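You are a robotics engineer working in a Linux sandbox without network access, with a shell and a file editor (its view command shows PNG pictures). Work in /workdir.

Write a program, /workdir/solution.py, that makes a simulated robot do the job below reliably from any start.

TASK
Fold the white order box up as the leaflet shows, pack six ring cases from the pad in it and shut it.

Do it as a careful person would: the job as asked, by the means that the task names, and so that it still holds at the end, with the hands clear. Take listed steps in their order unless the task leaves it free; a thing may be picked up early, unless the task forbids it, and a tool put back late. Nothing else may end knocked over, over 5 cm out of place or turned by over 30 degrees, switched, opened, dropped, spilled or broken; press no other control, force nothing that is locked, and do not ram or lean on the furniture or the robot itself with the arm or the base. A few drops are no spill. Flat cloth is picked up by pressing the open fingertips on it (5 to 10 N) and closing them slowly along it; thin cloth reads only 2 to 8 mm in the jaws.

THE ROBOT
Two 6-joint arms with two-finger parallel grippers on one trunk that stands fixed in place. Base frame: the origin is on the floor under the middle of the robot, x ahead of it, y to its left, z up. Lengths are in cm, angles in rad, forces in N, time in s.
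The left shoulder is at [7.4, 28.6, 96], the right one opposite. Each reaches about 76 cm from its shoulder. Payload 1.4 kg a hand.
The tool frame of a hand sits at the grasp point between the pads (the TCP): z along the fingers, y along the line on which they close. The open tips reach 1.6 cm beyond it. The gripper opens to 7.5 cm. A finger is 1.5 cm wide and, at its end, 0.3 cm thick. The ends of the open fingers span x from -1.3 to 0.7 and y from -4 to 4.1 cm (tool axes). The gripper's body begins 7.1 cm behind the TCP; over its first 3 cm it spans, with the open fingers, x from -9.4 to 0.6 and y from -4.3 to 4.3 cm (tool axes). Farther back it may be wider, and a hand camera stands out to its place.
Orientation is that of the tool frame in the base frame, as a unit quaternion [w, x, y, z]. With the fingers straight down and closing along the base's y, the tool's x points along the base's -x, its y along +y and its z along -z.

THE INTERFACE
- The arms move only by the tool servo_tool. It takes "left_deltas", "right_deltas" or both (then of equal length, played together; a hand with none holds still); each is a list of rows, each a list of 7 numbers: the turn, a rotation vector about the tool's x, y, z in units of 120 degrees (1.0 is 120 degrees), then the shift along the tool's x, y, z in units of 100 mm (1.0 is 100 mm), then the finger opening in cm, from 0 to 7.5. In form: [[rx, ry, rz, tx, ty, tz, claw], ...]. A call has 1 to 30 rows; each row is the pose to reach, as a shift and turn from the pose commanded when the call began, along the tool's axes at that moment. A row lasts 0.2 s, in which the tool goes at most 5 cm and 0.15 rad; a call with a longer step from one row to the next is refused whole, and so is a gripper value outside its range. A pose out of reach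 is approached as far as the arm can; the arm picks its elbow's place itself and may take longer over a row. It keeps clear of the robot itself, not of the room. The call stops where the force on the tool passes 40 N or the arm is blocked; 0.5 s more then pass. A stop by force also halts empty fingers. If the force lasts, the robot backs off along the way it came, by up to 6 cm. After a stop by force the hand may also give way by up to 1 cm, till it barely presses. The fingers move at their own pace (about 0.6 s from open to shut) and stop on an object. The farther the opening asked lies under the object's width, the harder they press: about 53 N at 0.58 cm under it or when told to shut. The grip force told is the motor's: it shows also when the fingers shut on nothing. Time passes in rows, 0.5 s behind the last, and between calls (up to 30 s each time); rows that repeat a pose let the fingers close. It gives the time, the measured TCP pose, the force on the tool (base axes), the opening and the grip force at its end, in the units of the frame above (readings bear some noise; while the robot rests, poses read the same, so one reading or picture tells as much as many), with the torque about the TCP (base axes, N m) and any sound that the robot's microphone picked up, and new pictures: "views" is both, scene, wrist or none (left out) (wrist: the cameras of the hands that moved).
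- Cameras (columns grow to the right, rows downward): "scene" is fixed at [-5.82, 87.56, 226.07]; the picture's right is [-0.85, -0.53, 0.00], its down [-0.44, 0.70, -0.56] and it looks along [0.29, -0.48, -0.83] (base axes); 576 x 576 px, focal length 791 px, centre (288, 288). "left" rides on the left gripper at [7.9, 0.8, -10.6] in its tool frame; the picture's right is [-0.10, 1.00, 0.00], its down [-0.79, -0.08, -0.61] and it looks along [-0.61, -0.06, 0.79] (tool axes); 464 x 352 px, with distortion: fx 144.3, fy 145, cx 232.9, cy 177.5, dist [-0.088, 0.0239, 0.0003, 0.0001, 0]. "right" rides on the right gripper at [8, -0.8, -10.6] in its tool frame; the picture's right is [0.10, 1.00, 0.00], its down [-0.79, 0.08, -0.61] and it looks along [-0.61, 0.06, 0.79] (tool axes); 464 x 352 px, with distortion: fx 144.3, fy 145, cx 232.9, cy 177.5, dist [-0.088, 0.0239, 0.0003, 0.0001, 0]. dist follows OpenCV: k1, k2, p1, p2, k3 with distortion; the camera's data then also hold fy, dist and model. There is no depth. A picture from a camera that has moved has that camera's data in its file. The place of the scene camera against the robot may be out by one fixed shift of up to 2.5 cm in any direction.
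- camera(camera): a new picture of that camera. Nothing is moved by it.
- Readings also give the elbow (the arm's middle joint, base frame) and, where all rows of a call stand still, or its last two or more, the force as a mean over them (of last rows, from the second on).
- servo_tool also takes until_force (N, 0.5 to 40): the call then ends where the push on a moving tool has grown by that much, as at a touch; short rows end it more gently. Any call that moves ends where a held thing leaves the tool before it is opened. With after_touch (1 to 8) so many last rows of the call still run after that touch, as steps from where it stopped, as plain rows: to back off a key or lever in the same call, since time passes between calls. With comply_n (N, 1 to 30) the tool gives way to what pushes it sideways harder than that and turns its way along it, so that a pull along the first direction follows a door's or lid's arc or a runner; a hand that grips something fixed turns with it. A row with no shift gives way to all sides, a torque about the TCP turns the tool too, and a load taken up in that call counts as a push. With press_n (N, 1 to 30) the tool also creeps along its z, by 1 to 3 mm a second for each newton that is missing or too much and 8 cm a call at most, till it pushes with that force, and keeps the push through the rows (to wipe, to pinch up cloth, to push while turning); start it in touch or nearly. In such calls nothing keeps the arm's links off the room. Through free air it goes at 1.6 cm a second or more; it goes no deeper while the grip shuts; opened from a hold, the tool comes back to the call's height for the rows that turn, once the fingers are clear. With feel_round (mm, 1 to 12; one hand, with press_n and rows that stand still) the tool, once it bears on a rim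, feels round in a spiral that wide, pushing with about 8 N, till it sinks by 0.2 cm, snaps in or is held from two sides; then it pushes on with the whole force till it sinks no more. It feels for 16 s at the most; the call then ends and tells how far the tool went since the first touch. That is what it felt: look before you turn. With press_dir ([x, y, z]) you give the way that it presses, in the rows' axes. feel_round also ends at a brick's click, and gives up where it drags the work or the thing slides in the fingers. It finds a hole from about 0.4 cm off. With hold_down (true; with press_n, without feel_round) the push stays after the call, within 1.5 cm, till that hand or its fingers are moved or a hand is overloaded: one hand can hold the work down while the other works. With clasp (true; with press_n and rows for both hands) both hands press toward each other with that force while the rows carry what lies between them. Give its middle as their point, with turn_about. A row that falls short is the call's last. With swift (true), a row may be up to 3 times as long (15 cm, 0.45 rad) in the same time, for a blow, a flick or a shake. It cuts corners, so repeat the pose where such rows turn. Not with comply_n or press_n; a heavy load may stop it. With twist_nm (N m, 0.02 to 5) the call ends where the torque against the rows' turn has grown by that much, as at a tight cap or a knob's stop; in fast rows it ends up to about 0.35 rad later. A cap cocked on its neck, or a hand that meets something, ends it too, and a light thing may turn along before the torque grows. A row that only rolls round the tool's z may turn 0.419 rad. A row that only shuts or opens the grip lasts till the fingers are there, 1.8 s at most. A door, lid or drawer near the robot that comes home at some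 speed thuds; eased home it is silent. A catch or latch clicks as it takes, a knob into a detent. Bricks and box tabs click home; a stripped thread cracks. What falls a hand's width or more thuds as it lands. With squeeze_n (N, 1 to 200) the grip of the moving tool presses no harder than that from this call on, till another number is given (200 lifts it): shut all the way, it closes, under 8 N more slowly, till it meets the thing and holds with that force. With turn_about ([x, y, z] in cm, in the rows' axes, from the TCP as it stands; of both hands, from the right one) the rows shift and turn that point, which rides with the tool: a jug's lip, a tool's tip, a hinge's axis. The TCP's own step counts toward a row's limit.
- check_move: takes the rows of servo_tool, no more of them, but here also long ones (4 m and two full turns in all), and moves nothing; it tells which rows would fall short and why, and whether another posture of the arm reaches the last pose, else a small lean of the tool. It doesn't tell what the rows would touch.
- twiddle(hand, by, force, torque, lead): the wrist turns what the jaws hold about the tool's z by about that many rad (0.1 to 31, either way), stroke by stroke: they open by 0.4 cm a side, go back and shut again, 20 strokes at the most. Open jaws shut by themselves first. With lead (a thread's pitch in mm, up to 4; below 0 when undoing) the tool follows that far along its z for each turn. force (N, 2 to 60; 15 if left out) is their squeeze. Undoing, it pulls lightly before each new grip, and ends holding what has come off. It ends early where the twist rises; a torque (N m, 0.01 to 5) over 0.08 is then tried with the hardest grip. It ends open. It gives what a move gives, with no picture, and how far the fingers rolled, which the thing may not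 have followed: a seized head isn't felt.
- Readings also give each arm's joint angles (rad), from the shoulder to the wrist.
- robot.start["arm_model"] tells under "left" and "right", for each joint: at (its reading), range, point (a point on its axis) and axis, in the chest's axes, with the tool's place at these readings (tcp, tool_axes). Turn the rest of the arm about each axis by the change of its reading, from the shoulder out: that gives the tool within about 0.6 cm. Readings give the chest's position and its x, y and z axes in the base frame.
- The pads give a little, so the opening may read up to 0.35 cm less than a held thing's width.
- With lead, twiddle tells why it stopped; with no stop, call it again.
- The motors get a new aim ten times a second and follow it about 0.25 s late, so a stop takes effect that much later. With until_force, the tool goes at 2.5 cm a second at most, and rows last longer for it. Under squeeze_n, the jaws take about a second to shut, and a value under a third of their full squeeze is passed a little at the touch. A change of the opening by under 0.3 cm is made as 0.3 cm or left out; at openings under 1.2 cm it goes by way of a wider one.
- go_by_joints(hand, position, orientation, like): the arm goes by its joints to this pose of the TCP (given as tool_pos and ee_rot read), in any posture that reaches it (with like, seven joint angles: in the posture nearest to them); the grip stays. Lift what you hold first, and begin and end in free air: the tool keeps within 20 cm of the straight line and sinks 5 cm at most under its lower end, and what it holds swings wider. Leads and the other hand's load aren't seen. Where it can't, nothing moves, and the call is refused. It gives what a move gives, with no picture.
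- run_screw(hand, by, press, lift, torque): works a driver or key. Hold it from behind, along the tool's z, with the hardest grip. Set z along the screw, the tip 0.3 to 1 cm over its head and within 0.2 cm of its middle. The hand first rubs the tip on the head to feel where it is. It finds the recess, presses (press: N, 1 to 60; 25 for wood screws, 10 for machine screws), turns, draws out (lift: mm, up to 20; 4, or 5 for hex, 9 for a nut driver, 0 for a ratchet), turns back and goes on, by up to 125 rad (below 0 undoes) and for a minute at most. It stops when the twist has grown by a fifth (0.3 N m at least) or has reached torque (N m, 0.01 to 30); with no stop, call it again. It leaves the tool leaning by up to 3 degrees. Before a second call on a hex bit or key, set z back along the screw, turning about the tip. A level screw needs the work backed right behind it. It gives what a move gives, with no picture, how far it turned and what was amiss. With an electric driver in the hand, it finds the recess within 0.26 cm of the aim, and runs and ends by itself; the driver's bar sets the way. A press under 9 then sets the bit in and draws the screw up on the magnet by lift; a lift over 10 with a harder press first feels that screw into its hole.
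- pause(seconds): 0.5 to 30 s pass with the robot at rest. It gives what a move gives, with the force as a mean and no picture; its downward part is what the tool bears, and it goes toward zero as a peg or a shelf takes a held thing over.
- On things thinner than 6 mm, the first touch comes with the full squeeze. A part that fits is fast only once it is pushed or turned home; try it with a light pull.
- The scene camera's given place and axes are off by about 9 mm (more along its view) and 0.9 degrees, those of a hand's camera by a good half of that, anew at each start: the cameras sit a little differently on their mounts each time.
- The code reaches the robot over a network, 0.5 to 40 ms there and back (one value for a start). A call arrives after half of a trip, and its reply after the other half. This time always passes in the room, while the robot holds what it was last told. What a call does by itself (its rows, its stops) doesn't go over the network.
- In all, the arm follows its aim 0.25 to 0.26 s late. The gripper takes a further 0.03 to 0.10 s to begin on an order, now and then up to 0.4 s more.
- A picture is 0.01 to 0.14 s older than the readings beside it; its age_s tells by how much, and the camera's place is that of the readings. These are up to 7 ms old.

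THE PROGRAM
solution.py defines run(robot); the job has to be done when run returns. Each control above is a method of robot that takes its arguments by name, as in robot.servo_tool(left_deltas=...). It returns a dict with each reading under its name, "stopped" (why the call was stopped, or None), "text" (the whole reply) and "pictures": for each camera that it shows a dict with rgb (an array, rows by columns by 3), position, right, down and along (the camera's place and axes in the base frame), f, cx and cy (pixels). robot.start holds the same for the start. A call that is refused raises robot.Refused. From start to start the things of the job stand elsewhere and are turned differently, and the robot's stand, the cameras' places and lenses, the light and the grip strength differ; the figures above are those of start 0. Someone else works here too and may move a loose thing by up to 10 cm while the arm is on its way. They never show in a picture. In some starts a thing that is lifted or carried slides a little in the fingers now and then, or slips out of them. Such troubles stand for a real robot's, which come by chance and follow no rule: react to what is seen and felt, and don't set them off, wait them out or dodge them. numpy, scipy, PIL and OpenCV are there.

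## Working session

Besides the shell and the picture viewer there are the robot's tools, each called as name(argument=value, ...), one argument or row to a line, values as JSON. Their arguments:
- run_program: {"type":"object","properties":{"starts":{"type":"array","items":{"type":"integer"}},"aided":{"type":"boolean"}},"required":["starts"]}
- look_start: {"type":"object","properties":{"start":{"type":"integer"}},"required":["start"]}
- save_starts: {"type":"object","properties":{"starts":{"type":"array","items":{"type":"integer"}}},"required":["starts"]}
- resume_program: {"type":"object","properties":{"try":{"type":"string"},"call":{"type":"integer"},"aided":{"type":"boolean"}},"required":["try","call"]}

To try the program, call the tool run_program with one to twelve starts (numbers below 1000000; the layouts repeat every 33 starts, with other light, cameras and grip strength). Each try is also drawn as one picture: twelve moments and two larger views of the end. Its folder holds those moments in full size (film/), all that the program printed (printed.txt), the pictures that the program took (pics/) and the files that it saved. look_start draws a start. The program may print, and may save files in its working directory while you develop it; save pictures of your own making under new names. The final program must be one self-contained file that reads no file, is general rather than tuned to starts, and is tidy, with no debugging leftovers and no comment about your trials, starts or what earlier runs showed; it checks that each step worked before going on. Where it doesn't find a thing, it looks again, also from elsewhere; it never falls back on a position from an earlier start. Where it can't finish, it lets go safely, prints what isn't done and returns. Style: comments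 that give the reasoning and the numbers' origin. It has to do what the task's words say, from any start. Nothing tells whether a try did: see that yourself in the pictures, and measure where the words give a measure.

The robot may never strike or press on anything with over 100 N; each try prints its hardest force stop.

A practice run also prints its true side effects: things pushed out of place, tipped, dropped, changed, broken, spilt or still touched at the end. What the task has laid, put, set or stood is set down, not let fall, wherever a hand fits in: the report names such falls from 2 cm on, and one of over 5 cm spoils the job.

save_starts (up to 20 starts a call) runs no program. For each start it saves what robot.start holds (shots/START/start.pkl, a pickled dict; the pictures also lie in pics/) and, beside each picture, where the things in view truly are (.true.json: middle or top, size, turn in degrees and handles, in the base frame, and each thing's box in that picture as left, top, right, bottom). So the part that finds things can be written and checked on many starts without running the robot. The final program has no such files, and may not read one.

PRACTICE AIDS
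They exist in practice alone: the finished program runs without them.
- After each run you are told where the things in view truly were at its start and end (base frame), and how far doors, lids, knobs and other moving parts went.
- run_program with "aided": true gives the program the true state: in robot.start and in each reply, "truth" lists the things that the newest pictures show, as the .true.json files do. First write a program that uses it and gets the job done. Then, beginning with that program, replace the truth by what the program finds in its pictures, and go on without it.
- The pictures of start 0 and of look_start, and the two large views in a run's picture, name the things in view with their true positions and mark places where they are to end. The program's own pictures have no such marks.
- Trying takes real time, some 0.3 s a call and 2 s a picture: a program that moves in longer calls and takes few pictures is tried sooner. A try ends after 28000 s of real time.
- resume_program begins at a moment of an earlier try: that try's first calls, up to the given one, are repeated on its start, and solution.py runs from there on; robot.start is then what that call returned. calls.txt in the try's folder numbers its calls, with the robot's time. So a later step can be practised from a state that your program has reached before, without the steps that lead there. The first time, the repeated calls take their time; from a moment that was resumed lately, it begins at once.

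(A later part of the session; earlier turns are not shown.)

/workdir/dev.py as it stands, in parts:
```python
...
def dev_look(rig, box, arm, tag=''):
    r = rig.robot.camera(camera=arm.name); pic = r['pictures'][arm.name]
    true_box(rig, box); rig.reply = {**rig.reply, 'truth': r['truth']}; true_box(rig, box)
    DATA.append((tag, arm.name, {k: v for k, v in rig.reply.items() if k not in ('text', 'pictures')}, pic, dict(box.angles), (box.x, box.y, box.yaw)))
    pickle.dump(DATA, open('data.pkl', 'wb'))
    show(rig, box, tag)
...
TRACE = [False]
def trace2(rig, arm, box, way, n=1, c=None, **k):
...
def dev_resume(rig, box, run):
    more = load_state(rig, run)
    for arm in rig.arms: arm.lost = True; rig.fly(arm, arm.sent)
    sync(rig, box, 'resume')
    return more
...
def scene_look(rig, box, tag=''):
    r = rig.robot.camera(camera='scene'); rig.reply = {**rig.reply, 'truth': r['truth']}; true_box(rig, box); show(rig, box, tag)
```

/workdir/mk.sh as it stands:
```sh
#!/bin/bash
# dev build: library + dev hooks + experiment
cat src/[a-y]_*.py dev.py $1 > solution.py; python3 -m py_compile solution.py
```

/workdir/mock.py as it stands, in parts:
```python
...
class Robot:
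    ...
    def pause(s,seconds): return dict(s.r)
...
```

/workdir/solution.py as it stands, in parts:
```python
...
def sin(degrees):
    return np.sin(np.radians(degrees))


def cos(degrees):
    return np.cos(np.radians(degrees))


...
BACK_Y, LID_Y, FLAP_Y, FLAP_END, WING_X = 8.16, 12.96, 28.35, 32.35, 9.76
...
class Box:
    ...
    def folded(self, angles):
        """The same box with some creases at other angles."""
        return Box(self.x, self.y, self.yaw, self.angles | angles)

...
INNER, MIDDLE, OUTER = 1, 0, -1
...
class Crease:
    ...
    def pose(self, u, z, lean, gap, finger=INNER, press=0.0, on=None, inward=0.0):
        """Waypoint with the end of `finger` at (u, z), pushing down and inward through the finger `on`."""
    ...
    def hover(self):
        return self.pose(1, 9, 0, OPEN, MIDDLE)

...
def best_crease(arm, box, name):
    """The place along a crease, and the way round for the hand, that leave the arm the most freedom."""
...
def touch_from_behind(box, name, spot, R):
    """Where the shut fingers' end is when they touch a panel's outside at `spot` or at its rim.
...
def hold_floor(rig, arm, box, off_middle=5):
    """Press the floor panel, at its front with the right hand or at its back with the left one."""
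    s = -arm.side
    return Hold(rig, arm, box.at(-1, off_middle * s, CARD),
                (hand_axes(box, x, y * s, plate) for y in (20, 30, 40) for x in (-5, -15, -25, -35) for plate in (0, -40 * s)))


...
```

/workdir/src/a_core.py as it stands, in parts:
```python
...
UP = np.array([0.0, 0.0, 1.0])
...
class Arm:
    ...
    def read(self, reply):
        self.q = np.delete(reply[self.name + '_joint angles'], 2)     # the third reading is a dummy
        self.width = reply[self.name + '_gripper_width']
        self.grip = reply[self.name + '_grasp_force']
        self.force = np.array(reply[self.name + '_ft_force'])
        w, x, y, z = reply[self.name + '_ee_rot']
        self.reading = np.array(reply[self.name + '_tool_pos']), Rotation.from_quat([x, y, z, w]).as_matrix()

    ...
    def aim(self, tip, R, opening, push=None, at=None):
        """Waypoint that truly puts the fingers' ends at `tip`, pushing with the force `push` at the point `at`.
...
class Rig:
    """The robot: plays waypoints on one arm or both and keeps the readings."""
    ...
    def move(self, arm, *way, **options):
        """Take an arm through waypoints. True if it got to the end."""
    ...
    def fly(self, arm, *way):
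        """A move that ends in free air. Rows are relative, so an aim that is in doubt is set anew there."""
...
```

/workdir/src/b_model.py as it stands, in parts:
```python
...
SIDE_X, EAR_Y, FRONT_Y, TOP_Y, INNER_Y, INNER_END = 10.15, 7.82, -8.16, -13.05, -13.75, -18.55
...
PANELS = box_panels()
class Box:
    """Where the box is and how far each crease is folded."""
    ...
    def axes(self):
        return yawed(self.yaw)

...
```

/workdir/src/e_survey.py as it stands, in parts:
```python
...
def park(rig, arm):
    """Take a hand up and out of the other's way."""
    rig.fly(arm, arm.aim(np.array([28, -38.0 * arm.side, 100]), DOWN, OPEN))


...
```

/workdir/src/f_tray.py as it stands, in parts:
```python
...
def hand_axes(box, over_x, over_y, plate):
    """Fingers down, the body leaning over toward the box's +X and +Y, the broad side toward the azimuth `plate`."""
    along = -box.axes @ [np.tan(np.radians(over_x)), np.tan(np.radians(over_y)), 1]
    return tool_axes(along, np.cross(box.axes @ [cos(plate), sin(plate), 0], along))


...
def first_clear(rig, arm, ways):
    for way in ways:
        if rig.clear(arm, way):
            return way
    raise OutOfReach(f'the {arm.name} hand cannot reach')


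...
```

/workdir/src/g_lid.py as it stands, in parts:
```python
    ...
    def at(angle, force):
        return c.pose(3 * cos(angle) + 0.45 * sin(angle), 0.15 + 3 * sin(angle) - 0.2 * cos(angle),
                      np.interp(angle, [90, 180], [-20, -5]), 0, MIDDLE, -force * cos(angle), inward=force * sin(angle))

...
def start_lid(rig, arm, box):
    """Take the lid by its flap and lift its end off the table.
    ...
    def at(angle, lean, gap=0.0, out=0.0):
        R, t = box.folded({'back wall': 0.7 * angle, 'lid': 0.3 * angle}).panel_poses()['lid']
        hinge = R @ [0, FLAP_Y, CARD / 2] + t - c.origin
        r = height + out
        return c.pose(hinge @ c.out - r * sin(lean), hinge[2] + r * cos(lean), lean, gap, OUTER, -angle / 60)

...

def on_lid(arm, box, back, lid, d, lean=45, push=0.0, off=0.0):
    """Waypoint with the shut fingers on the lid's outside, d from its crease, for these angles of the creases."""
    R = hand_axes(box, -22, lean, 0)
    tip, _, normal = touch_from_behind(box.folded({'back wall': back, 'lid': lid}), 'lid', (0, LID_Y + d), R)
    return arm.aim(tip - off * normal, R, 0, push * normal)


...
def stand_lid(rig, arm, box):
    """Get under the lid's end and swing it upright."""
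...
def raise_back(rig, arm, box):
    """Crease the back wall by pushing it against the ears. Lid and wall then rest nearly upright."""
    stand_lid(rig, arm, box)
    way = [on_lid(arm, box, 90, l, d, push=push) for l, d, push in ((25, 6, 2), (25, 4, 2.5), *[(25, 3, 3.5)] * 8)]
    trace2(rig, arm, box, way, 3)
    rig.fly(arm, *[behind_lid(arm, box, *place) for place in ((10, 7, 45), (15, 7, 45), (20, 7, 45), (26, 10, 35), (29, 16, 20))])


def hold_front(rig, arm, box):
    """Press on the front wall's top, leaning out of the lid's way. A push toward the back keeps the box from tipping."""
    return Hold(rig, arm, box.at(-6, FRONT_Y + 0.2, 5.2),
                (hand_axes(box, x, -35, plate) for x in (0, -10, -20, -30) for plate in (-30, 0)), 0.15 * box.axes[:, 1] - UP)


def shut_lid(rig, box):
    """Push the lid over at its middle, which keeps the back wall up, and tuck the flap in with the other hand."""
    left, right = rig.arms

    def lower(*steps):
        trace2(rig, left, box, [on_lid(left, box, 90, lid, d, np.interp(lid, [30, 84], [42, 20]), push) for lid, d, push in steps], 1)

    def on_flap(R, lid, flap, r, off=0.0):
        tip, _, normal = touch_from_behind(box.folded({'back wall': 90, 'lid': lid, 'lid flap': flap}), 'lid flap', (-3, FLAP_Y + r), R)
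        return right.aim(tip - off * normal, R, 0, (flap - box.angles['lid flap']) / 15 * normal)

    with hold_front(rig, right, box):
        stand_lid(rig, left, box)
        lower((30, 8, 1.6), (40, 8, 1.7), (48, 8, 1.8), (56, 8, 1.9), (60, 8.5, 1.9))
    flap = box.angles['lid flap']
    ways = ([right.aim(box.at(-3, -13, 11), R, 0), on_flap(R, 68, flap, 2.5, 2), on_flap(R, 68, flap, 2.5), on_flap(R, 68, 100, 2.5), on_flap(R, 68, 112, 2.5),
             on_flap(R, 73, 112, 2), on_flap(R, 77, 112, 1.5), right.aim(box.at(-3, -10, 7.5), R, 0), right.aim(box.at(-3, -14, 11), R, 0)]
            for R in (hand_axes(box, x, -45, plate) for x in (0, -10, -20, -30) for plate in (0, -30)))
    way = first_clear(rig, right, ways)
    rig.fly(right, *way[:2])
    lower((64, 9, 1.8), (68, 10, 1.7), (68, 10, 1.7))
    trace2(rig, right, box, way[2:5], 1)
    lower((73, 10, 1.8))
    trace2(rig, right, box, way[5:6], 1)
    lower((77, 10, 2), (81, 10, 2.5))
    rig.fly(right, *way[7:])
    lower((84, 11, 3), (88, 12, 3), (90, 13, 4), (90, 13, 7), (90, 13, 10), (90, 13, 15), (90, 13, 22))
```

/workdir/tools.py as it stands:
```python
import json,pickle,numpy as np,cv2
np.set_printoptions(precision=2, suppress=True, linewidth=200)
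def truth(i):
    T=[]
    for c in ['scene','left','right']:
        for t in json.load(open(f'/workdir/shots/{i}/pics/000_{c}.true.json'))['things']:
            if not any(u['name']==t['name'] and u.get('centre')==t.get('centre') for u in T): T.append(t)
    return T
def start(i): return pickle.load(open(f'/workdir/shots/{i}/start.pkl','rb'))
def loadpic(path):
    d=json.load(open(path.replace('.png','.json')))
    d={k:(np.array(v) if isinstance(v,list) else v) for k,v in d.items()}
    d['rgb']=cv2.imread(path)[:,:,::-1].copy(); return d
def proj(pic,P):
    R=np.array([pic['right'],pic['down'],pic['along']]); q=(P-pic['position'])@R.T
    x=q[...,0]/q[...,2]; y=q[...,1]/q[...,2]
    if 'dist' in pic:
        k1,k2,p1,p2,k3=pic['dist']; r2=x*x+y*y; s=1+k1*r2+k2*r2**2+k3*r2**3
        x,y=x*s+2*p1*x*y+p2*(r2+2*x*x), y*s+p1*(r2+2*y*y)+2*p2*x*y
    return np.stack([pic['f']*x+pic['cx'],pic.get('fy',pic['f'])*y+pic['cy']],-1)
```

```bash
cd /workdir; sed 's/?.*//' runs/079_start11/log.txt | grep -v resync| cut -c1-220
```

```text
state from /workdir/runs/064_start11/state.pkl
resume t 438.1 box 42.9 13.0 -1.0 fw=90 wt=90 iw=90 lf=86 ls=90 lfe=90 lbe=89 llw=90 rs=90 rfe=90 rbe=81 rlw=87 
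ear t 463.2 box 42.6 12.2 -1.0 fw=90 wt=90 iw=90 lf=86 ls=90 lfe=90 lbe=89 llw=90 rs=90 rfe=90 rbe=81 rlw=87 
moved t 476.4 box 41.0 5.2 1.0 fw=89 wt=90 iw=89 lf=86 ls=90 lfe=90 lbe=89 llw=90 rs=90 rfe=90 rbe=92 rlw=87 
  steps 8 58
started t 498.4 box 41.0 5.2 1.0 fw=89 wt=90 iw=89 bw=6 lf=87 ls=90 lfe=90 lbe=89 llw=90 rs=89 rfe=90 rbe=92 rlw=87 
 t 498.4 box 41.0 5.2 1.0 fw=89 wt=90 iw=89 bw=6 lf=87 ls=90 lfe=90 lbe=89 llw=90 rs=89 rfe=90 rbe=92 rlw=87 
     [ 0.6 27.3  3.8] w 0.0 g 42.9 F [-2.  2.  1.]  mv [ 0.1 -0.2] -1.0 
     [ 0.7 21.7 12. ] w 0.0 g 42.4 F [ 2.  3. -1.] l=12 mv [ 0.1 -0.2] -1.0 
     [ 0.4 14.2 16.6] w 0.0 g 42.4 F [ 0.  2. -1.] l=12 mv [ 0.1 -0.2] -1.0 
     [-0.1  6.8 13. ] w 0.0 g 42.2 F [-0.  1.  0.] bw=90 l=9 mv [ 0.1 -0.2] -1.0 
     [-0.2  7.2  8. ] w 0.0 g 41.6 F [1. 5. 2.] bw=91 l=14 lbe=91 mv [ 0.1 -0.2] -1.0 
     [-0.2  7.2  8. ] w 0.0 g 42.0 F [-0.  4.  2.] bw=91 l=14 lbe=91 mv [ 0.1 -0.2] -1.0 
     [-0.2  7.2  8. ] w 0.0 g 41.9 F [0. 4. 2.] bw=91 l=14 lbe=91 mv [ 0.1 -0.2] -1.0 
     [-0.2  7.2  8. ] w 0.0 g 42.1 F [1. 4. 3.] bw=91 l=14 lbe=91 mv [ 0.1 -0.2] -1.0 
back up t 511.4 box 41.1 5.0 0.0 fw=89 wt=90 iw=89 bw=40 l=6 lf=86 ls=90 lfe=90 lbe=90 llw=90 rs=89 rfe=90 rbe=92 rlw=87 
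 t 511.4 box 41.1 5.0 0.0 fw=89 wt=90 iw=89 bw=40 l=6 lf=86 ls=90 lfe=90 lbe=90 llw=90 rs=89 rfe=90 rbe=92 rlw=87 
     [-0.1 20.6 12.8] w 0.0 g 42.8 F [3. 1. 0.] l=2 mv [0. 0.] 0.0 
     [-0.1 17.2 15.3] w 0.0 g 42.5 F [3. 2. 0.] l=3 mv [0. 0.] 0.0 
     [-0.1 13.9 16.9] w 0.0 g 42.3 F [2. 2. 0.]  mv [0. 0.] 0.0 
     [-0.   7.  12.9] w 0.0 g 42.1 F [-0.  2.  1.] l=9 mv [0. 0.] 0.0 
     [ 0.   4.9 12.1] w 0.0 g 42.3 F [0. 3. 1.] bw=91 l=25 mv [0. 0.] 0.0 
     [-0.   3.6 11.4] w 0.0 g 42.3 F [0. 2. 2.] bw=91 l=36 mv [0. 0.] 0.0 
     [-0.   2.7 10.6] w 0.0 g 42.4 F [-1.  2.  1.] bw=91 l=46 mv [0. 0.] 0.0 
     [-0.   2.   9.7] w 0.0 g 42.2 F [2. 2. 2.] bw=91 l=55 mv [0. 0.] 0.0 
     [-0.   1.6  9.2] w 0.0 g 42.7 F [-3.  4.  1.] bw=91 l=60 mv [0. 0.] 0.0 
     [-0.1  0.3  9.3] w 0.0 g 41.6 F [-3.  2.  1.] bw=90 l=59 mv [-0.1 -1.4] 0.0 
     [-0.  -0.7  9.1] w 0.0 g 42.1 F [-2.  2.  1.] bw=90 l=61 mv [ 0.  -2.3] 0.0 
     [ 0.  -0.7  9.1] w 0.0 g 42.5 F [-1.  3.  2.] bw=90 l=61 mv [ 0.  -2.3] 0.0 
     [-3.1 -7.8  8.4] w 0.0 g 42.0 F [-3. -2.  1.] bw=90 l=61 lf=118 mv [ 0.  -2.3] 0.0 
     [-3.2 -7.3  8.2] w 0.0 g 42.6 F [-2. -1.  0.] bw=90 l=61 lf=126 mv [ 0.  -2.3] 0.0 
     [-3.2 -6.7  8.2] w 0.0 g 42.1 F [ 2. -2. -1.] bw=90 l=61 lf=135 mv [ 0.  -2.3] 0.0 
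     [ 0.1 -0.9  8.8] w 0.0 g 41.8 F [-3.  3.  4.] bw=90 l=64 lf=140 mv [ 0.1 -2.4] 0.0 
     [-3.1 -6.7  7.6] w 0.0 g 42.1 F [-1. -2.  1.] bw=90 l=64 lf=138 mv [ 0.1 -2.4] 0.0 
     [ 0.1 -1.3  8.4] w 0.0 g 42.1 F [-2.  4.  6.] bw=90 l=67 lf=144 mv [ 0.1 -2.5] 0.0 
     [ 0.2 -1.5  8.2] w 0.0 g 43.1 F [0. 3. 8.] bw=90 l=68 lf=142 mv [ 0.3 -2.6] 0.0 
     [ 0.6 -2.7  7.7] w 0.0 g 42.1 F [-2.  4.  9.] bw=90 l=74 lf=93 mv [ 0.6 -3.5] 0.0 
     [ 0.9 -3.7  7.5] w 0.0 g 42.4 F [-4.  6. 10.] bw=90 l=74 lf=93 mv [ 1.1 -4.6] 0.0 
     [ 1.2 -4.5  7.5] w 0.0 g 42.5 F [-1.  4. 12.] bw=90 l=74 lf=92 mv [ 1.4 -5.4] 0.0 
     [ 1.2 -4.5  7.5] w 0.0 g 42.1 F [-1.  5. 16.] bw=91 l=74 lf=92 mv [ 1.4 -5.4] 0.0 
     [ 1.1 -4.5  7.4] w 0.0 g 42.8 F [-3.  5. 18.] bw=90 l=74 lf=92 mv [ 1.4 -5.4] 0.0 
     [ 1.  -4.4  7.3] w 0.0 g 42.5 F [-2.  5. 23.] bw=90 l=74 lf=92 mv [ 1.4 -5.4] 0.0 
     [ 0.6 -4.2  6.5] w 0.0 g 42.5 F [-1.  4. 27.] bw=90 l=74 lf=92 mv [ 1.4 -5.4] 0.0 
shut t 543.8 box 42.5 -0.4 0.0 fw=89 wt=90 iw=90 bw=90 l=74 lf=92 ls=90 lfe=90 lbe=90 llw=90 rs=89 rfe=90 rbe=92 rlw=87 
 t 543.8 box 42.5 -0.4 0.0 fw=89 wt=90 iw=90 bw=90 l=74 lf=92 ls=90 lfe=90 lbe=90 llw=90 rs=89 rfe=90 rbe=92 rlw=87 
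end t 548.1 box 41.9 -0.9 -1.0 fw=89 wt=90 iw=90 bw=72 l=53 lf=87 ls=90 lfe=90 lbe=90 llw=90 rs=89 rfe=90 rbe=92 rlw=87 
 t 548.1 box 41.9 -0.9 -1.0 fw=89 wt=90 iw=90 bw=72 l=53 lf=87 ls=90 lfe=90 lbe=90 llw=90 rs=89 rfe=90 rbe=92 rlw=87 
```

```bash
cd /workdir; python3 - <<'E'
s=open('src/g_lid.py').read()
i=s.index('def hold_front')
s=s[:i]+'''def shut_lid(rig, box):
    """Push the lid over at its middle, which keeps the back wall up, and tuck the flap in with the other hand."""
    left, right = rig.arms

    def lower(*steps):
        trace2(rig, left, box, [on_lid(left, box, 90, lid, d, np.interp(lid, [30, 84], [42, 20]), push) for lid, d, push in steps], 1)

    def tucking(R):
        spot, push = box.at(-4, FRONT_Y + 0.2, 5.2), 0.15 * box.axes[:, 1] - UP
        return ([right.aim(spot + z * UP, R, 0) for z in (8, 3, 1.5, 0.8, 0.3)] + [right.aim(spot, R, 0, f * push) for f in (0, 4, 8, 12, 15)] +
                [right.aim(spot, R, 0, f * push) for f in (8, 2)] +
                [right.aim(box.at(-4, Y, z), R, 0, f * box.axes[:, 1]) for Y, z, f in
                 ((-8.8, 5.6, 0), (-9, 6.8, 0), (-8, 7, 0.5), (-7, 7, 1), (-6.8, 6.5, 1), (-9, 6.5, 0), (-13, 10, 0))])

    way = first_clear(rig, right, (tucking(hand_axes(box, x, -40, plate)) for x in (0, -10, -20, -30) for plate in (0, -30)))
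    rig.fly(right, way[0])
    rig.move(right, *way[1:10])
    stand_lid(rig, left, box)
    lower((30, 8.5, 1.8), (40, 9, 1.9), (48, 9, 2), (56, 9, 2.2), (62, 9, 2.3), (67, 9, 2.4), (70, 9, 2.5))
    trace2(rig, right, box, way[10:16], 1)
    lower((74, 9, 2.7))
    trace2(rig, right, box, way[16:17], 1)
    lower((78, 9, 3), (81, 9, 3.3))
    rig.fly(right, *way[17:])
    lower((84, 9, 3.5), (88, 9, 4), (90, 9, 5), (90, 9, 7), (90, 9, 10), (90, 9, 15), (90, 9, 22))
'''
open('src/g_lid.py','w').write(s)
E
cat > exp32.py <<'E'

def run(robot):
    rig = Rig(robot); box = Box(41.1, 5, 0, {n: 90 for n in PANELS if 'ear' in n or 'side' in n or 'wing' in n or n in ('front wall', 'wall top', 'inner wall', 'lid flap')}); L, R = rig.left, rig.right
    box.angles |= {'lid flap': 86, 'back wall': 40, 'lid': 3}
    dev_resume(rig, box, '064_start11')
    TRACE[0] = True
    shut_lid(rig, box); dev_look(rig, box, R, 'shut'); scene_look(rig, box)
    park(rig, R)
    tip, Rm = L.tip(); rig.fly(L, L.aim(tip, Rm, 0), L.aim(tip * [1, 1, 0] + 83 * UP, Rm, 0), L.aim(tip * [1, 1, 0] + 92 * UP, Rm, 0)); dev_look(rig, box, L, 'end')
    rig.robot.pause(seconds=10); scene_look(rig, box)
E
./mk.sh exp32.py; V=1 POSE=41.1,5,0,90 python3 mock.py 11 | tail -4; grep -A6 ' 511.4' runs/079_start11/calls.txt
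```

```text
11 calls 36 t 35.4
260 511.4 s servo_tool
261 511.4 s camera
262 511.4 s camera
263 513.1 s servo_tool
264 513.2 s check_move
265 514.5 s servo_tool
266 517.3 s servo_tool
267 518.0 s servo_tool
268 519.6 s servo_tool
```

resume_program(
  try="runs/079_start11",
  call=262,
  aided=true,
)

```text
start 11: the program ran to its end; ended at 558 s after 44 calls; force stops 0; side effects: order box lid is still touched; picture: runs/080_start11/film.png
truly, at the start (base frame, cm): white order box middle [46.7, 11.7, 75.1], turned 11.0 degrees; ring case middle [47.0, -24.7, 76.9], turned -17.0 degrees; white order box inside top [46.6, 11.8, 75.3], turned 11.0 degrees; ring case middle [44.4, -32.8, 76.9], turned -22.0 degrees; ring case middle [49.6, -16.6, 76.9], turned -14.0 degrees; ring case middle [42.0, -14.2, 76.9], turned -21.0 degrees; ring case middle [36.8, -30.4, 76.9], turned -15.0 degrees; ring case middle [39.4, -22.3, 76.9], turned -13.0 degrees; white order box left front ear middle [36.4, -1.3, 75.1], turned to -0.0 degrees (shut 90.0, open 0.0); white order box left side middle [34.3, 9.2, 75.1], turned to 0.0 degrees (shut 90.0, open 0.0); white order box left back ear middle [32.2, 19.6, 75.1], turned to 0.0 degrees (shut 90.0, open 0.0); white order box front wall middle [48.7, 1.3, 75.1], turned to -0.0 degrees (shut 90.0, open 0.0); white order box wall top middle [49.3, -1.5, 75.1], turned to 0.0 degrees (shut 90.0, open 0.0); white order box inner wall middle [49.8, -4.2, 75.1], turned to 0.0 degrees (shut 90.0, open 0.0); pad middle [43.2, -23.5, 75.3], turned -18.0 degrees; white order box back wall middle [44.6, 22.1, 75.1], turned to -0.0 degrees (shut 90.0, open 0.0)
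truly, at the end (base frame, cm): white order box middle [41.4, -0.9, 75.1], turned 2.0 degrees; ring case middle [47.0, -24.7, 76.9], turned -17.0 degrees; white order box inside top [41.4, -0.7, 75.3], turned 2.0 degrees; ring case middle [44.4, -32.8, 76.9], turned -22.0 degrees; ring case middle [49.6, -16.6, 76.9], turned -14.0 degrees; ring case middle [42.0, -14.2, 76.9], turned -21.0 degrees; ring case middle [36.8, -30.4, 76.9], turned -15.0 degrees; ring case middle [39.4, -22.3, 76.9], turned -13.0 degrees; white order box lid flap middle [41.3, 1.9, 93.0], turned to 87.1 degrees (shut 90.0, open 0.0); white order box lid middle [41.1, 6.7, 86.6], turned to 49.4 degrees (shut 90.0, open 0.0); white order box left lid wing middle [31.5, 4.5, 86.2], turned to 89.5 degrees (shut 90.0, open 0.0); white order box right lid wing middle [51.0, 5.1, 86.2], turned to 87.5 degrees (shut 90.0, open 0.0); white order box back wall middle [41.1, 8.4, 77.3], turned to 62.5 degrees (shut 90.0, open 0.0); white order box left back ear middle [33.7, 6.7, 77.6], turned to 89.7 degrees (shut 90.0, open 0.0); white order box right back ear middle [48.5, 7.1, 77.6], turned to 91.2 degrees (shut 90.0, open 0.0); white order box left side middle [31.2, -1.2, 77.6], turned to 89.7 degrees (shut 90.0, open 0.0)
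truly, parts that move: white order box left front ear turns from 90 (shut) to 0 (open) degrees: -0 at the start, -0 to -0 on the way, -0 at the end; white order box left side turns from 90 (shut) to 0 (open) degrees: 0 at the start, 0 to 89.8 on the way, 89.7 at the end; white order box left back ear turns from 90 (shut) to 0 (open) degrees: 0 at the start, 0 to 91.1 on the way, 89.7 at the end; white order box front wall turns from 90 (shut) to 0 (open) degrees: -0 at the start, -0 to 90.5 on the way, 89.4 at the end; white order box wall top turns from 90 (shut) to 0 (open) degrees: 0 at the start, 0 to 89.9 on the way, 89.6 at the end; white order box inner wall turns from 90 (shut) to 0 (open) degrees: 0 at the start, 0 to 89.5 on the way, 89.5 at the end; white order box back wall turns from 90 (shut) to 0 (open) degrees: -0 at the start, -2.7 to 90.6 on the way, 62.5 at the end; white order box left lid wing turns from 90 (shut) to 0 (open) degrees: 89.6 at the start, 89.5 to 89.6 on the way, 89.5 at the end
```

```bash
cd /workdir; sed 's/?.*//' runs/080_start11/log.txt | grep -v resync| cut -c1-220
```

```text
state from /workdir/runs/064_start11/state.pkl
resume t 514.4 box 41.1 5.0 0.0 fw=89 wt=90 iw=89 bw=40 l=3 lf=86 ls=90 lfe=90 lbe=90 llw=90 rs=89 rfe=90 rbe=90 rlw=90 
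     [-0.1 21.  12.6] w 0.0 g 42.0 F [ 2.  2. -0.] rlw=86 mv [0. 0.] 0.0 
     [-0.2 17.4 15.4] w 0.0 g 42.2 F [ 2.  2. -0.] rlw=86 mv [0. 0.] 0.0 
     [ 0.  13.9 16.9] w 0.0 g 42.3 F [2. 2. 0.] l=5 rlw=86 mv [0. 0.] 0.0 
     [-0.2  6.8 12.8] w 0.0 g 42.4 F [0. 2. 2.] bw=90 l=10 rlw=86 mv [0. 0.] 0.0 
     [-0.2  4.5 12.2] w 0.0 g 42.3 F [0. 3. 1.] bw=91 l=26 rlw=86 mv [0. 0.] 0.0 
     [-0.2  3.1 11.6] w 0.0 g 42.4 F [-2.  4.  2.] bw=91 l=38 mv [0. 0.] 0.0 
     [-0.1  2.2 10.9] w 0.0 g 42.6 F [0. 2. 2.] bw=91 l=47 mv [0. 0.] 0.0 
     [-0.2  1.7  9.9] w 0.0 g 42.5 F [-1.  3.  0.] bw=91 l=56 rlw=87 mv [0. 0.] 0.0 
     [-0.3  1.   9.2] w 0.0 g 42.5 F [1. 2. 1.] bw=91 l=62 mv [0. 0.] 0.0 
     [-0.3  0.7  8.4] w 0.0 g 42.1 F [-2.  3.  1.] bw=91 l=68 mv [0. 0.] 0.0 
     [-0.3  0.4  7.9] w 0.0 g 41.9 F [-1.  2.  0.] bw=90 l=73 mv [0. 0.] 0.0 
     [-4.2 -8.2  4.9] w 0.0 g 41.8 F [ 2. -1.  6.] bw=90 l=73 mv [0. 0.] 0.0 
     [-4.3 -8.2  5. ] w 0.0 g 42.1 F [-3. -2.  3.] bw=90 l=73 mv [0. 0.] 0.0 
     [-4.2 -8.5  5.3] w 0.0 g 42.4 F [1. 1. 0.] bw=90 l=73 mv [0. 0.] 0.0 
     [-4.2 -9.   6.5] w 0.0 g 41.6 F [-0.  1. -1.] bw=90 l=73 mv [0. 0.] 0.0 
     [-4.1 -8.   7. ] w 0.0 g 42.7 F [-2. -1.  0.] bw=90 l=73 mv [ 0.  -0.1] 0.0 
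     [-4.  -7.1  7.2] w 0.0 g 42.4 F [-2. -2.  1.] bw=90 l=73 lf=94 mv [0. 0.] 0.0 
     [-0.3  0.3  7.8] w 0.0 g 42.3 F [-2.  4.  4.] bw=90 l=74 lf=94 mv [0. 0.] 0.0 
     [-4.1 -7.3  6.6] w 0.0 g 42.2 F [-3. -4.  1.] bw=90 l=74 lf=95 mv [0. 0.] 0.0 
     [-0.3  0.3  7.6] w 0.0 g 42.5 F [-2.  6.  8.] bw=90 l=74 lf=95 mv [0. 0.] 0.0 
     [-0.3  0.2  7.6] w 0.0 g 41.9 F [-0.  6. 12.] bw=90 l=74 lf=95 mv [0. 0.] 0.0 
     [ 0.1 -0.5  7.5] w 0.0 g 41.9 F [-4.  4. 10.] bw=90 l=74 lf=95 mv [ 0.4 -0.9] -1.0 
     [ 0.2 -0.6  7.6] w 0.0 g 42.2 F [-2.  3. 15.] bw=90 l=74 lf=95 mv [ 0.4 -0.9] -1.0 
     [ 0.2 -0.6  7.5] w 0.0 g 42.2 F [-4.  5. 18.] bw=91 l=74 lf=95 mv [ 0.4 -0.9] -1.0 
     [ 0.1 -0.5  7.5] w 0.0 g 42.3 F [-2.  5. 19.] bw=91 l=74 lf=95 mv [ 0.4 -0.9] -1.0 
     [ 0.1 -0.5  7.4] w 0.0 g 42.5 F [-4.  5. 21.] bw=91 l=74 lf=95 mv [ 0.4 -0.9] -1.0 
     [-0.1 -0.4  6.9] w 0.0 g 42.7 F [-4.  5. 25.] bw=91 l=74 lf=95 mv [ 0.4 -0.9] -1.0 
     [-0.6 -0.2  6.6] w 0.0 g 42.2 F [-2.  6. 32.] bw=90 l=74 lf=95 mv [ 0.5 -0.9] -1.0 
shut t 542.7 box 41.6 4.1 -1.0 fw=89 wt=90 iw=90 bw=90 l=74 lf=95 ls=90 lfe=90 lbe=90 llw=90 rs=89 rfe=90 rbe=90 rlw=88 
 t 542.7 box 41.6 4.1 -1.0 fw=89 wt=90 iw=90 bw=90 l=74 lf=95 ls=90 lfe=90 lbe=90 llw=90 rs=89 rfe=90 rbe=90 rlw=88 
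end t 547.2 box 41.4 -0.9 2.0 fw=89 wt=90 iw=90 bw=62 l=49 lf=87 ls=90 lfe=90 lbe=90 llw=90 rs=89 rfe=90 rbe=91 rlw=88 
 t 547.2 box 41.4 -0.9 2.0 fw=89 wt=90 iw=90 bw=62 l=49 lf=87 ls=90 lfe=90 lbe=90 llw=90 rs=89 rfe=90 rbe=91 rlw=88 
```

```bash
cd /workdir; python3 - <<'E'
s=open('src/g_lid.py').read()
s=s.replace("((-8.8, 5.6, 0), (-9, 6.8, 0), (-8, 7, 0.5), (-7, 7, 1), (-6.8, 6.5, 1), (-9, 6.5, 0), (-13, 10, 0))","((-8.8, 5.6, 0), (-9, 7, 0), (-7.5, 7.3, 0.5), (-6, 7.3, 1.5), (-6.2, 6.3, 1.5), (-9, 6.5, 0), (-13, 10, 0))")
s=s.replace("(67, 9, 2.4), (70, 9, 2.5))","(66, 9, 2.4), (68, 9, 2.4))")
open('src/g_lid.py','w').write(s)
E
./mk.sh exp32.py
```

```text
(no output)
```

resume_program(
  try="runs/079_start11",
  call=262,
  aided=true,
)

```text
start 11: the program ran to its end; ended at 557 s after 44 calls; force stops 0; side effects: order box lid is still touched; picture: runs/081_start11/film.png
truly, at the start (base frame, cm): white order box middle [46.7, 11.7, 75.1], turned 11.0 degrees; ring case middle [47.0, -24.7, 76.9], turned -17.0 degrees; white order box inside top [46.6, 11.8, 75.3], turned 11.0 degrees; ring case middle [44.4, -32.8, 76.9], turned -22.0 degrees; ring case middle [49.6, -16.6, 76.9], turned -14.0 degrees; ring case middle [42.0, -14.2, 76.9], turned -21.0 degrees; ring case middle [36.8, -30.4, 76.9], turned -15.0 degrees; ring case middle [39.4, -22.3, 76.9], turned -13.0 degrees; white order box left front ear middle [36.4, -1.3, 75.1], turned to -0.0 degrees (shut 90.0, open 0.0); white order box left side middle [34.3, 9.2, 75.1], turned to 0.0 degrees (shut 90.0, open 0.0); white order box left back ear middle [32.2, 19.6, 75.1], turned to 0.0 degrees (shut 90.0, open 0.0); white order box front wall middle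 [48.7, 1.3, 75.1], turned to -0.0 degrees (shut 90.0, open 0.0); white order box wall top middle [49.3, -1.5, 75.1], turned to 0.0 degrees (shut 90.0, open 0.0); white order box inner wall middle [49.8, -4.2, 75.1], turned to 0.0 degrees (shut 90.0, open 0.0); pad middle [43.2, -23.5, 75.3], turned -18.0 degrees; white order box back wall middle [44.6, 22.1, 75.1], turned to -0.0 degrees (shut 90.0, open 0.0)
truly, at the end (base frame, cm): white order box middle [40.6, 4.5, 75.1], turned 0.0 degrees; ring case middle [47.0, -24.7, 76.9], turned -17.0 degrees; white order box inside top [40.6, 4.7, 75.3], turned 0.0 degrees; ring case middle [44.4, -32.8, 76.9], turned -22.0 degrees; ring case middle [49.6, -16.6, 76.9], turned -14.0 degrees; ring case middle [42.0, -14.2, 76.9], turned -21.0 degrees; ring case middle [36.8, -30.4, 76.9], turned -15.0 degrees; ring case middle [39.4, -22.3, 76.9], turned -13.0 degrees; white order box lid flap middle [40.6, 3.2, 90.6], turned to 87.1 degrees (shut 90.0, open 0.0); white order box lid middle [40.6, 9.6, 85.8], turned to 57.6 degrees (shut 90.0, open 0.0); white order box left lid wing middle [30.9, 7.9, 84.9], turned to 89.5 degrees (shut 90.0, open 0.0); white order box right lid wing middle [50.4, 7.9, 84.9], turned to 87.5 degrees (shut 90.0, open 0.0); white order box wall top middle [40.6, -3.3, 80.1], turned to 89.6 degrees (shut 90.0, open 0.0); white order box back wall middle [40.6, 13.5, 77.5], turned to 70.6 degrees (shut 90.0, open 0.0); white order box left back ear middle [33.2, 12.4, 77.6], turned to 89.0 degrees (shut 90.0, open 0.0); white order box left side middle [30.4, 4.5, 77.6], turned to 89.7 degrees (shut 90.0, open 0.0)
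truly, parts that move: white order box left front ear turns from 90 (shut) to 0 (open) degrees: -0 at the start, -0 to 90 on the way, 89.6 at the end; white order box left side turns from 90 (shut) to 0 (open) degrees: 0 at the start, 0 to 89.7 on the way, 89.7 at the end; white order box left back ear turns from 90 (shut) to 0 (open) degrees: 0 at the start, 0 to 90 on the way, 89 at the end; white order box front wall turns from 90 (shut) to 0 (open) degrees: -0 at the start, -0 to 90.5 on the way, 89.4 at the end; white order box wall top turns from 90 (shut) to 0 (open) degrees: 0 at the start, 0 to 89.8 on the way, 89.6 at the end; white order box inner wall turns from 90 (shut) to 0 (open) degrees: 0 at the start, 0 to 89.5 on the way, 89.5 at the end; white order box back wall turns from 90 (shut) to 0 (open) degrees: -0 at the start, -0 to 90.6 on the way, 70.6 at the end; white order box lid flap turns from 90 (shut) to 0 (open) degrees: 86.5 at the start, 86.4 to 114.9 on the way, 87.1 at the end
```

```bash
cd /workdir; sed 's/?.*//' runs/081_start11/log.txt | grep -v resync| cut -c1-220 | tail -24
```

```text
     [-0.3  1.1  9.1] w 0.0 g 42.2 F [-0.  2.  1.] bw=91 l=63 mv [0. 0.] 0.0 
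     [-0.3  0.8  8.6] w 0.0 g 42.1 F [-1.  2.  1.] bw=91 l=68 mv [0. 0.] 0.0 
     [-0.3  0.6  8.2] w 0.0 g 41.8 F [0. 2. 2.] bw=90 l=70 mv [0. 0.] 0.0 
     [-4.3 -8.3  4.8] w 0.0 g 42.2 F [-3. -2.  7.] bw=90 l=70 mv [0. 0.] 0.0 
     [-4.2 -8.2  5. ] w 0.0 g 42.4 F [-1. -2.  2.] bw=90 l=70 mv [0. 0.] 0.0 
     [-4.2 -8.6  5.2] w 0.0 g 43.2 F [-2.  0.  0.] bw=90 l=70 mv [0. 0.] 0.0 
     [-4.3 -9.   6.7] w 0.0 g 42.7 F [-1.  0. -2.] bw=90 l=70 mv [0. 0.] 0.0 
     [-4.2 -7.6  7.3] w 0.0 g 42.4 F [-2. -2.  1.] bw=90 l=70 lf=89 mv [ 0.  -0.1] 0.0 
     [-4.1 -6.3  7.4] w 0.0 g 42.5 F [-2. -2.  0.] bw=90 l=71 lf=112 mv [-0.1  0.1] -1.0 
     [-0.3  0.3  7.8] w 0.0 g 42.6 F [-4.  4.  6.] bw=90 l=73 lf=115 mv [0. 0.] -1.0 
     [-3.9 -6.3  6.6] w 0.0 g 42.3 F [1. 0. 1.] bw=90 l=75 lf=111 mv [0.  0.2] -1.0 
     [-0.3  0.1  7.4] w 0.0 g 42.3 F [-0.  3.  3.] bw=90 l=78 lf=113 mv [0.  0.2] -1.0 
     [-0.3  0.   6.9] w 0.0 g 42.3 F [-3.  4.  5.] bw=90 l=81 lf=114 mv [0.1 0.2] -1.0 
     [-0.6 -0.1  5.7] w 0.0 g 42.5 F [-2.  3.  2.] bw=90 l=90 lf=91 mv [-0.1  0.1] -1.0 
     [-0.6 -0.1  5.4] w 0.0 g 42.8 F [1. 2. 5.] bw=90 l=92 lf=88 mv [-0.1  0.1] -1.0 
     [-0.5 -0.1  5.4] w 0.0 g 42.6 F [-1.  2.  7.] bw=90 l=92 lf=88 mv [-0.1  0.1] -1.0 
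     [-0.6  0.   5.2] w 0.0 g 42.4 F [0. 1. 7.] bw=90 l=92 lf=88 mv [-0.1  0.1] -1.0 
     [-0.7 -0.   5.2] w 0.0 g 41.9 F [-2.  3. 12.] bw=90 l=92 lf=88 mv [-0.1  0.1] -1.0 
     [-0.8  0.   5.1] w 0.0 g 41.7 F [-0.  0. 17.] bw=90 l=92 lf=88 mv [-0.1  0.1] -1.0 
     [-1.2  0.2  4.8] w 0.0 g 42.5 F [ 1.  2. 24.] bw=90 l=92 lf=88 mv [-0.1  0.1] -1.0 
shut t 542.6 box 41.0 5.1 -1.0 fw=89 wt=90 iw=90 bw=90 l=92 lf=88 ls=90 lfe=90 lbe=90 llw=90 rs=89 rfe=90 rbe=90 rlw=90 
 t 542.6 box 41.0 5.1 -1.0 fw=89 wt=90 iw=90 bw=90 l=92 lf=88 ls=90 lfe=90 lbe=90 llw=90 rs=89 rfe=90 rbe=90 rlw=90 
end t 546.9 box 40.6 4.5 0.0 fw=89 wt=90 iw=90 bw=71 l=58 lf=87 ls=90 lfe=90 lbe=89 llw=90 rs=89 rfe=90 rbe=90 rlw=90 
 t 546.9 box 40.6 4.5 0.0 fw=89 wt=90 iw=90 bw=71 l=58 lf=87 ls=90 lfe=90 lbe=89 llw=90 rs=89 rfe=90 rbe=90 rlw=90 
```

```bash
cd /workdir
python3 - <<'E'
s=open('src/g_lid.py').read()
s=s.replace('''def on_lid(arm, box, back, lid, d, lean=45, push=0.0, off=0.0):''','''def on_lid(arm, box, back, lid, d, lean=45, push=0.0, off=0.0, gap=0.0):''')
s=s.replace('''    return arm.aim(tip - off * normal, R, 0, push * normal)
''','''    rear = R[:, 1] * np.sign(R[:, 1] @ box.axes[:, 1])
    return arm.aim(tip - off * normal + gap / 2 * rear, R, gap, push * normal, tip)
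''')
i=s.index('def shut_lid')
s=s[:i]+'''def shut_lid(rig, box):
    """Push the lid over at its middle, which keeps the back wall up, and tuck the flap in with the other hand."""
    left, right = rig.arms
    flap = box.angles['lid flap']

    def lower(*steps):
        trace2(rig, left, box, [on_lid(left, box, 90, lid, d, np.interp(lid, [30, 66], [42, 35]), push, gap=gap) for lid, d, push, gap in steps], 1)

    def tucking(R):
        def on_flap(lid, angle, r, off=0.0):
            tip, _, normal = touch_from_behind(box.folded({'back wall': 90, 'lid': lid, 'lid flap': angle}), 'lid flap', (-2, FLAP_Y + r), R)
            return right.aim(tip - off * normal, R, 0, (angle - flap) / 18 * normal)

        spot, push = box.at(-2, FRONT_Y + 0.2, 5.2), 0.15 * box.axes[:, 1] - UP
        return ([right.aim(spot + z * UP, R, 0) for z in (8, 3, 1.5, 0.8, 0.3)] + [right.aim(spot, R, 0, f * push) for f in (0, 4, 8, 12, 15)] +
                [right.aim(spot, R, 0, f * push) for f in (8, 2)] +
                [right.aim(box.at(-2, Y, z), R, 0) for Y, z in ((-9, 5.6), (-12, 7), (-12, 10.5))] +
                [on_flap(66, flap, 2.5, 1.2)] + [on_flap(66, a, 2.5) for a in np.linspace(flap, 112, 5)] + [on_flap(72, 112, 2.5), on_flap(77, 110, 2)] +
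                [right.aim(box.at(-2, Y, z), R, 0) for Y, z in ((-9, 6.5), (-13, 10))])

    way = first_clear(rig, right, (tucking(hand_axes(box, x, -40, plate)) for x in (0, -10, -20, -30) for plate in (0, -30)))
    rig.fly(right, way[0])
    rig.move(right, *way[1:10])
    stand_lid(rig, left, box)
    lower((30, 7, 1.8, 2), (40, 6, 2, 6), (48, 5.5, 2.2, 6.2), (56, 5.5, 2.4, 6.4), (62, 5.5, 2.6, 6.6), (66, 5.5, 2.7, 6.6))
    trace2(rig, right, box, way[10:16], 3)
    trace2(rig, right, box, way[16:21], 1)
    lower((72, 5.5, 3.5, 6.8))
    trace2(rig, right, box, way[21:22], 1)
    lower((77, 5.5, 4, 6.8))
    trace2(rig, right, box, way[22:23], 1)
    lower((83, 5.5, 5, 6.8))
    rig.fly(right, *way[23:])
    lower((88, 5.5, 6, 7.2), (90, 5.5, 8, 7.2), (90, 5.5, 11, 7.2), (90, 5.5, 15, 7.2))
'''
open('src/g_lid.py','w').write(s)
E
cat > exp33.py <<'E'

def run(robot):
    rig = Rig(robot); box = Box(41.0, 5.2, 1, {n: 90 for n in PANELS if 'ear' in n or 'side' in n or 'wing' in n or n in ('front wall', 'wall top', 'inner wall', 'lid flap')}); L, R = rig.left, rig.right
    box.angles |= {'lid flap': 86}
    dev_resume(rig, box, '064_start11'); park(rig, L)
    with hold_floor(rig, R, box, 2):
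        c = best_crease(L, box, 'lid flap')
        def at(a, f): return c.pose(3 * cos(a) - 0.45 * sin(a), 0.3 + 3 * sin(a) + 0.2 * cos(a), 15, 0, MIDDLE, f * cos(a), inward=-f * sin(a))
        rig.fly(L, c.pose(-2, 9, 15, 0)); rig.move(L, c.pose(-2, 4, 15, 0), *[at(a, (115 - a) / 30) for a in (115, 100, 85, 70, 55, 40, 30, 25, 25, 25, 25, 25, 25)], c.pose(1, 4, 15, 0))
        rig.fly(L, c.hover()); dev_look(rig, box, L, 'unbent')
        start_lid(rig, L, box); dev_look(rig, box, L, 'started'); scene_look(rig, box)
        if box.angles['lid'] < 3: box.angles['lid'] = 6
        raise_back(rig, L, box); dev_look(rig, box, L, 'back up'); scene_look(rig, box)
    if box.angles['back wall'] < 30: return
    TRACE[0] = True
    shut_lid(rig, box); dev_look(rig, box, R, 'shut'); scene_look(rig, box)
    park(rig, R)
    tip, Rm = L.tip(); w = L.sent[6]; rig.fly(L, L.aim(tip, Rm, w), L.aim(tip + 3 * UP, Rm, w), L.aim(tip * [1, 1, 0] + 92 * UP, Rm, w)); dev_look(rig, box, L, 'end')
    rig.robot.pause(seconds=20); scene_look(rig, box)
E
./mk.sh exp33.py; sed 's/if box.angles\[.back wall.\] < 30: return/box.angles["lid flap"] = 60/' -i solution.py; V=1 POSE=41.1,5,0,90 python3 mock.py 11 | tail -4; ./mk.sh exp33.py;  grep -A3 ' 476.4' runs/079_start11/calls.txt
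```

```text
11 calls 49 t 68.9
239 476.4 s servo_tool
240 476.4 s camera
241 479.5 s servo_tool
242 479.5 s check_move
243 482.4 s servo_tool
```

resume_program(
  try="runs/079_start11",
  call=240,
  aided=true,
)

```text
start 11: the program ran to its end; ended at 573 s after 63 calls; force stops 0; side effects: order box lid is still touched; picture: runs/082_start11/film.png
truly, at the start (base frame, cm): white order box middle [46.7, 11.7, 75.1], turned 11.0 degrees; ring case middle [47.0, -24.7, 76.9], turned -17.0 degrees; white order box inside top [46.6, 11.8, 75.3], turned 11.0 degrees; ring case middle [44.4, -32.8, 76.9], turned -22.0 degrees; ring case middle [49.6, -16.6, 76.9], turned -14.0 degrees; ring case middle [42.0, -14.2, 76.9], turned -21.0 degrees; ring case middle [36.8, -30.4, 76.9], turned -15.0 degrees; ring case middle [39.4, -22.3, 76.9], turned -13.0 degrees; white order box left front ear middle [36.4, -1.3, 75.1], turned to -0.0 degrees (shut 90.0, open 0.0); white order box left side middle [34.3, 9.2, 75.1], turned to 0.0 degrees (shut 90.0, open 0.0); white order box left back ear middle [32.2, 19.6, 75.1], turned to 0.0 degrees (shut 90.0, open 0.0); white order box front wall middle [48.7, 1.3, 75.1], turned to -0.0 degrees (shut 90.0, open 0.0); white order box wall top middle [49.3, -1.5, 75.1], turned to 0.0 degrees (shut 90.0, open 0.0); white order box inner wall middle [49.8, -4.2, 75.1], turned to 0.0 degrees (shut 90.0, open 0.0); pad middle [43.2, -23.5, 75.3], turned -18.0 degrees; white order box back wall middle [44.6, 22.1, 75.1], turned to -0.0 degrees (shut 90.0, open 0.0)
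truly, at the end (base frame, cm): white order box middle [41.0, -0.7, 75.1], turned 1.0 degrees; ring case middle [47.0, -24.7, 76.9], turned -17.0 degrees; white order box inside top [41.0, -0.6, 75.3], turned 1.0 degrees; ring case middle [44.4, -32.8, 76.9], turned -22.0 degrees; ring case middle [49.6, -16.6, 76.9], turned -14.0 degrees; ring case middle [42.0, -14.2, 76.9], turned -21.0 degrees; ring case middle [36.8, -30.4, 76.9], turned -15.0 degrees; ring case middle [39.4, -22.3, 76.9], turned -13.0 degrees; white order box lid flap middle [40.9, 5.4, 94.2], turned to 77.2 degrees (shut 90.0, open 0.0); white order box lid middle [40.8, 8.8, 86.7], turned to 46.4 degrees (shut 90.0, open 0.0); white order box left lid wing middle [31.1, 6.7, 86.6], turned to 89.5 degrees (shut 90.0, open 0.0); white order box right lid wing middle [50.6, 7.1, 86.6], turned to 87.4 degrees (shut 90.0, open 0.0); white order box back wall middle [40.8, 8.9, 77.2], turned to 54.4 degrees (shut 90.0, open 0.0); white order box left back ear middle [33.4, 7.0, 77.6], turned to 89.4 degrees (shut 90.0, open 0.0); white order box right back ear middle [48.3, 7.3, 77.6], turned to 88.9 degrees (shut 90.0, open 0.0); white order box left side middle [30.8, -0.9, 77.6], turned to 89.7 degrees (shut 90.0, open 0.0)
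truly, parts that move: white order box left front ear turns from 90 (shut) to 0 (open) degrees: -0 at the start, -0 to 89.6 on the way, 89.6 at the end; white order box left side turns from 90 (shut) to 0 (open) degrees: 0 at the start, 0 to 89.8 on the way, 89.7 at the end; white order box left back ear turns from 90 (shut) to 0 (open) degrees: 0 at the start, 0 to 90.8 on the way, 89.4 at the end; white order box front wall turns from 90 (shut) to 0 (open) degrees: -0 at the start, -0 to 89.8 on the way, 89.4 at the end; white order box wall top turns from 90 (shut) to 0 (open) degrees: 0 at the start, 0 to 89.9 on the way, 89.4 at the end; white order box inner wall turns from 90 (shut) to 0 (open) degrees: 0 at the start, 0 to 89.8 on the way, 89.8 at the end; white order box back wall turns from 90 (shut) to 0 (open) degrees: -0 at the start, -2.7 to 90.6 on the way, 54.4 at the end; white order box left lid wing turns from 90 (shut) to 0 (open) degrees: 89.6 at the start, 89.5 to 89.6 on the way, 89.5 at the end
```

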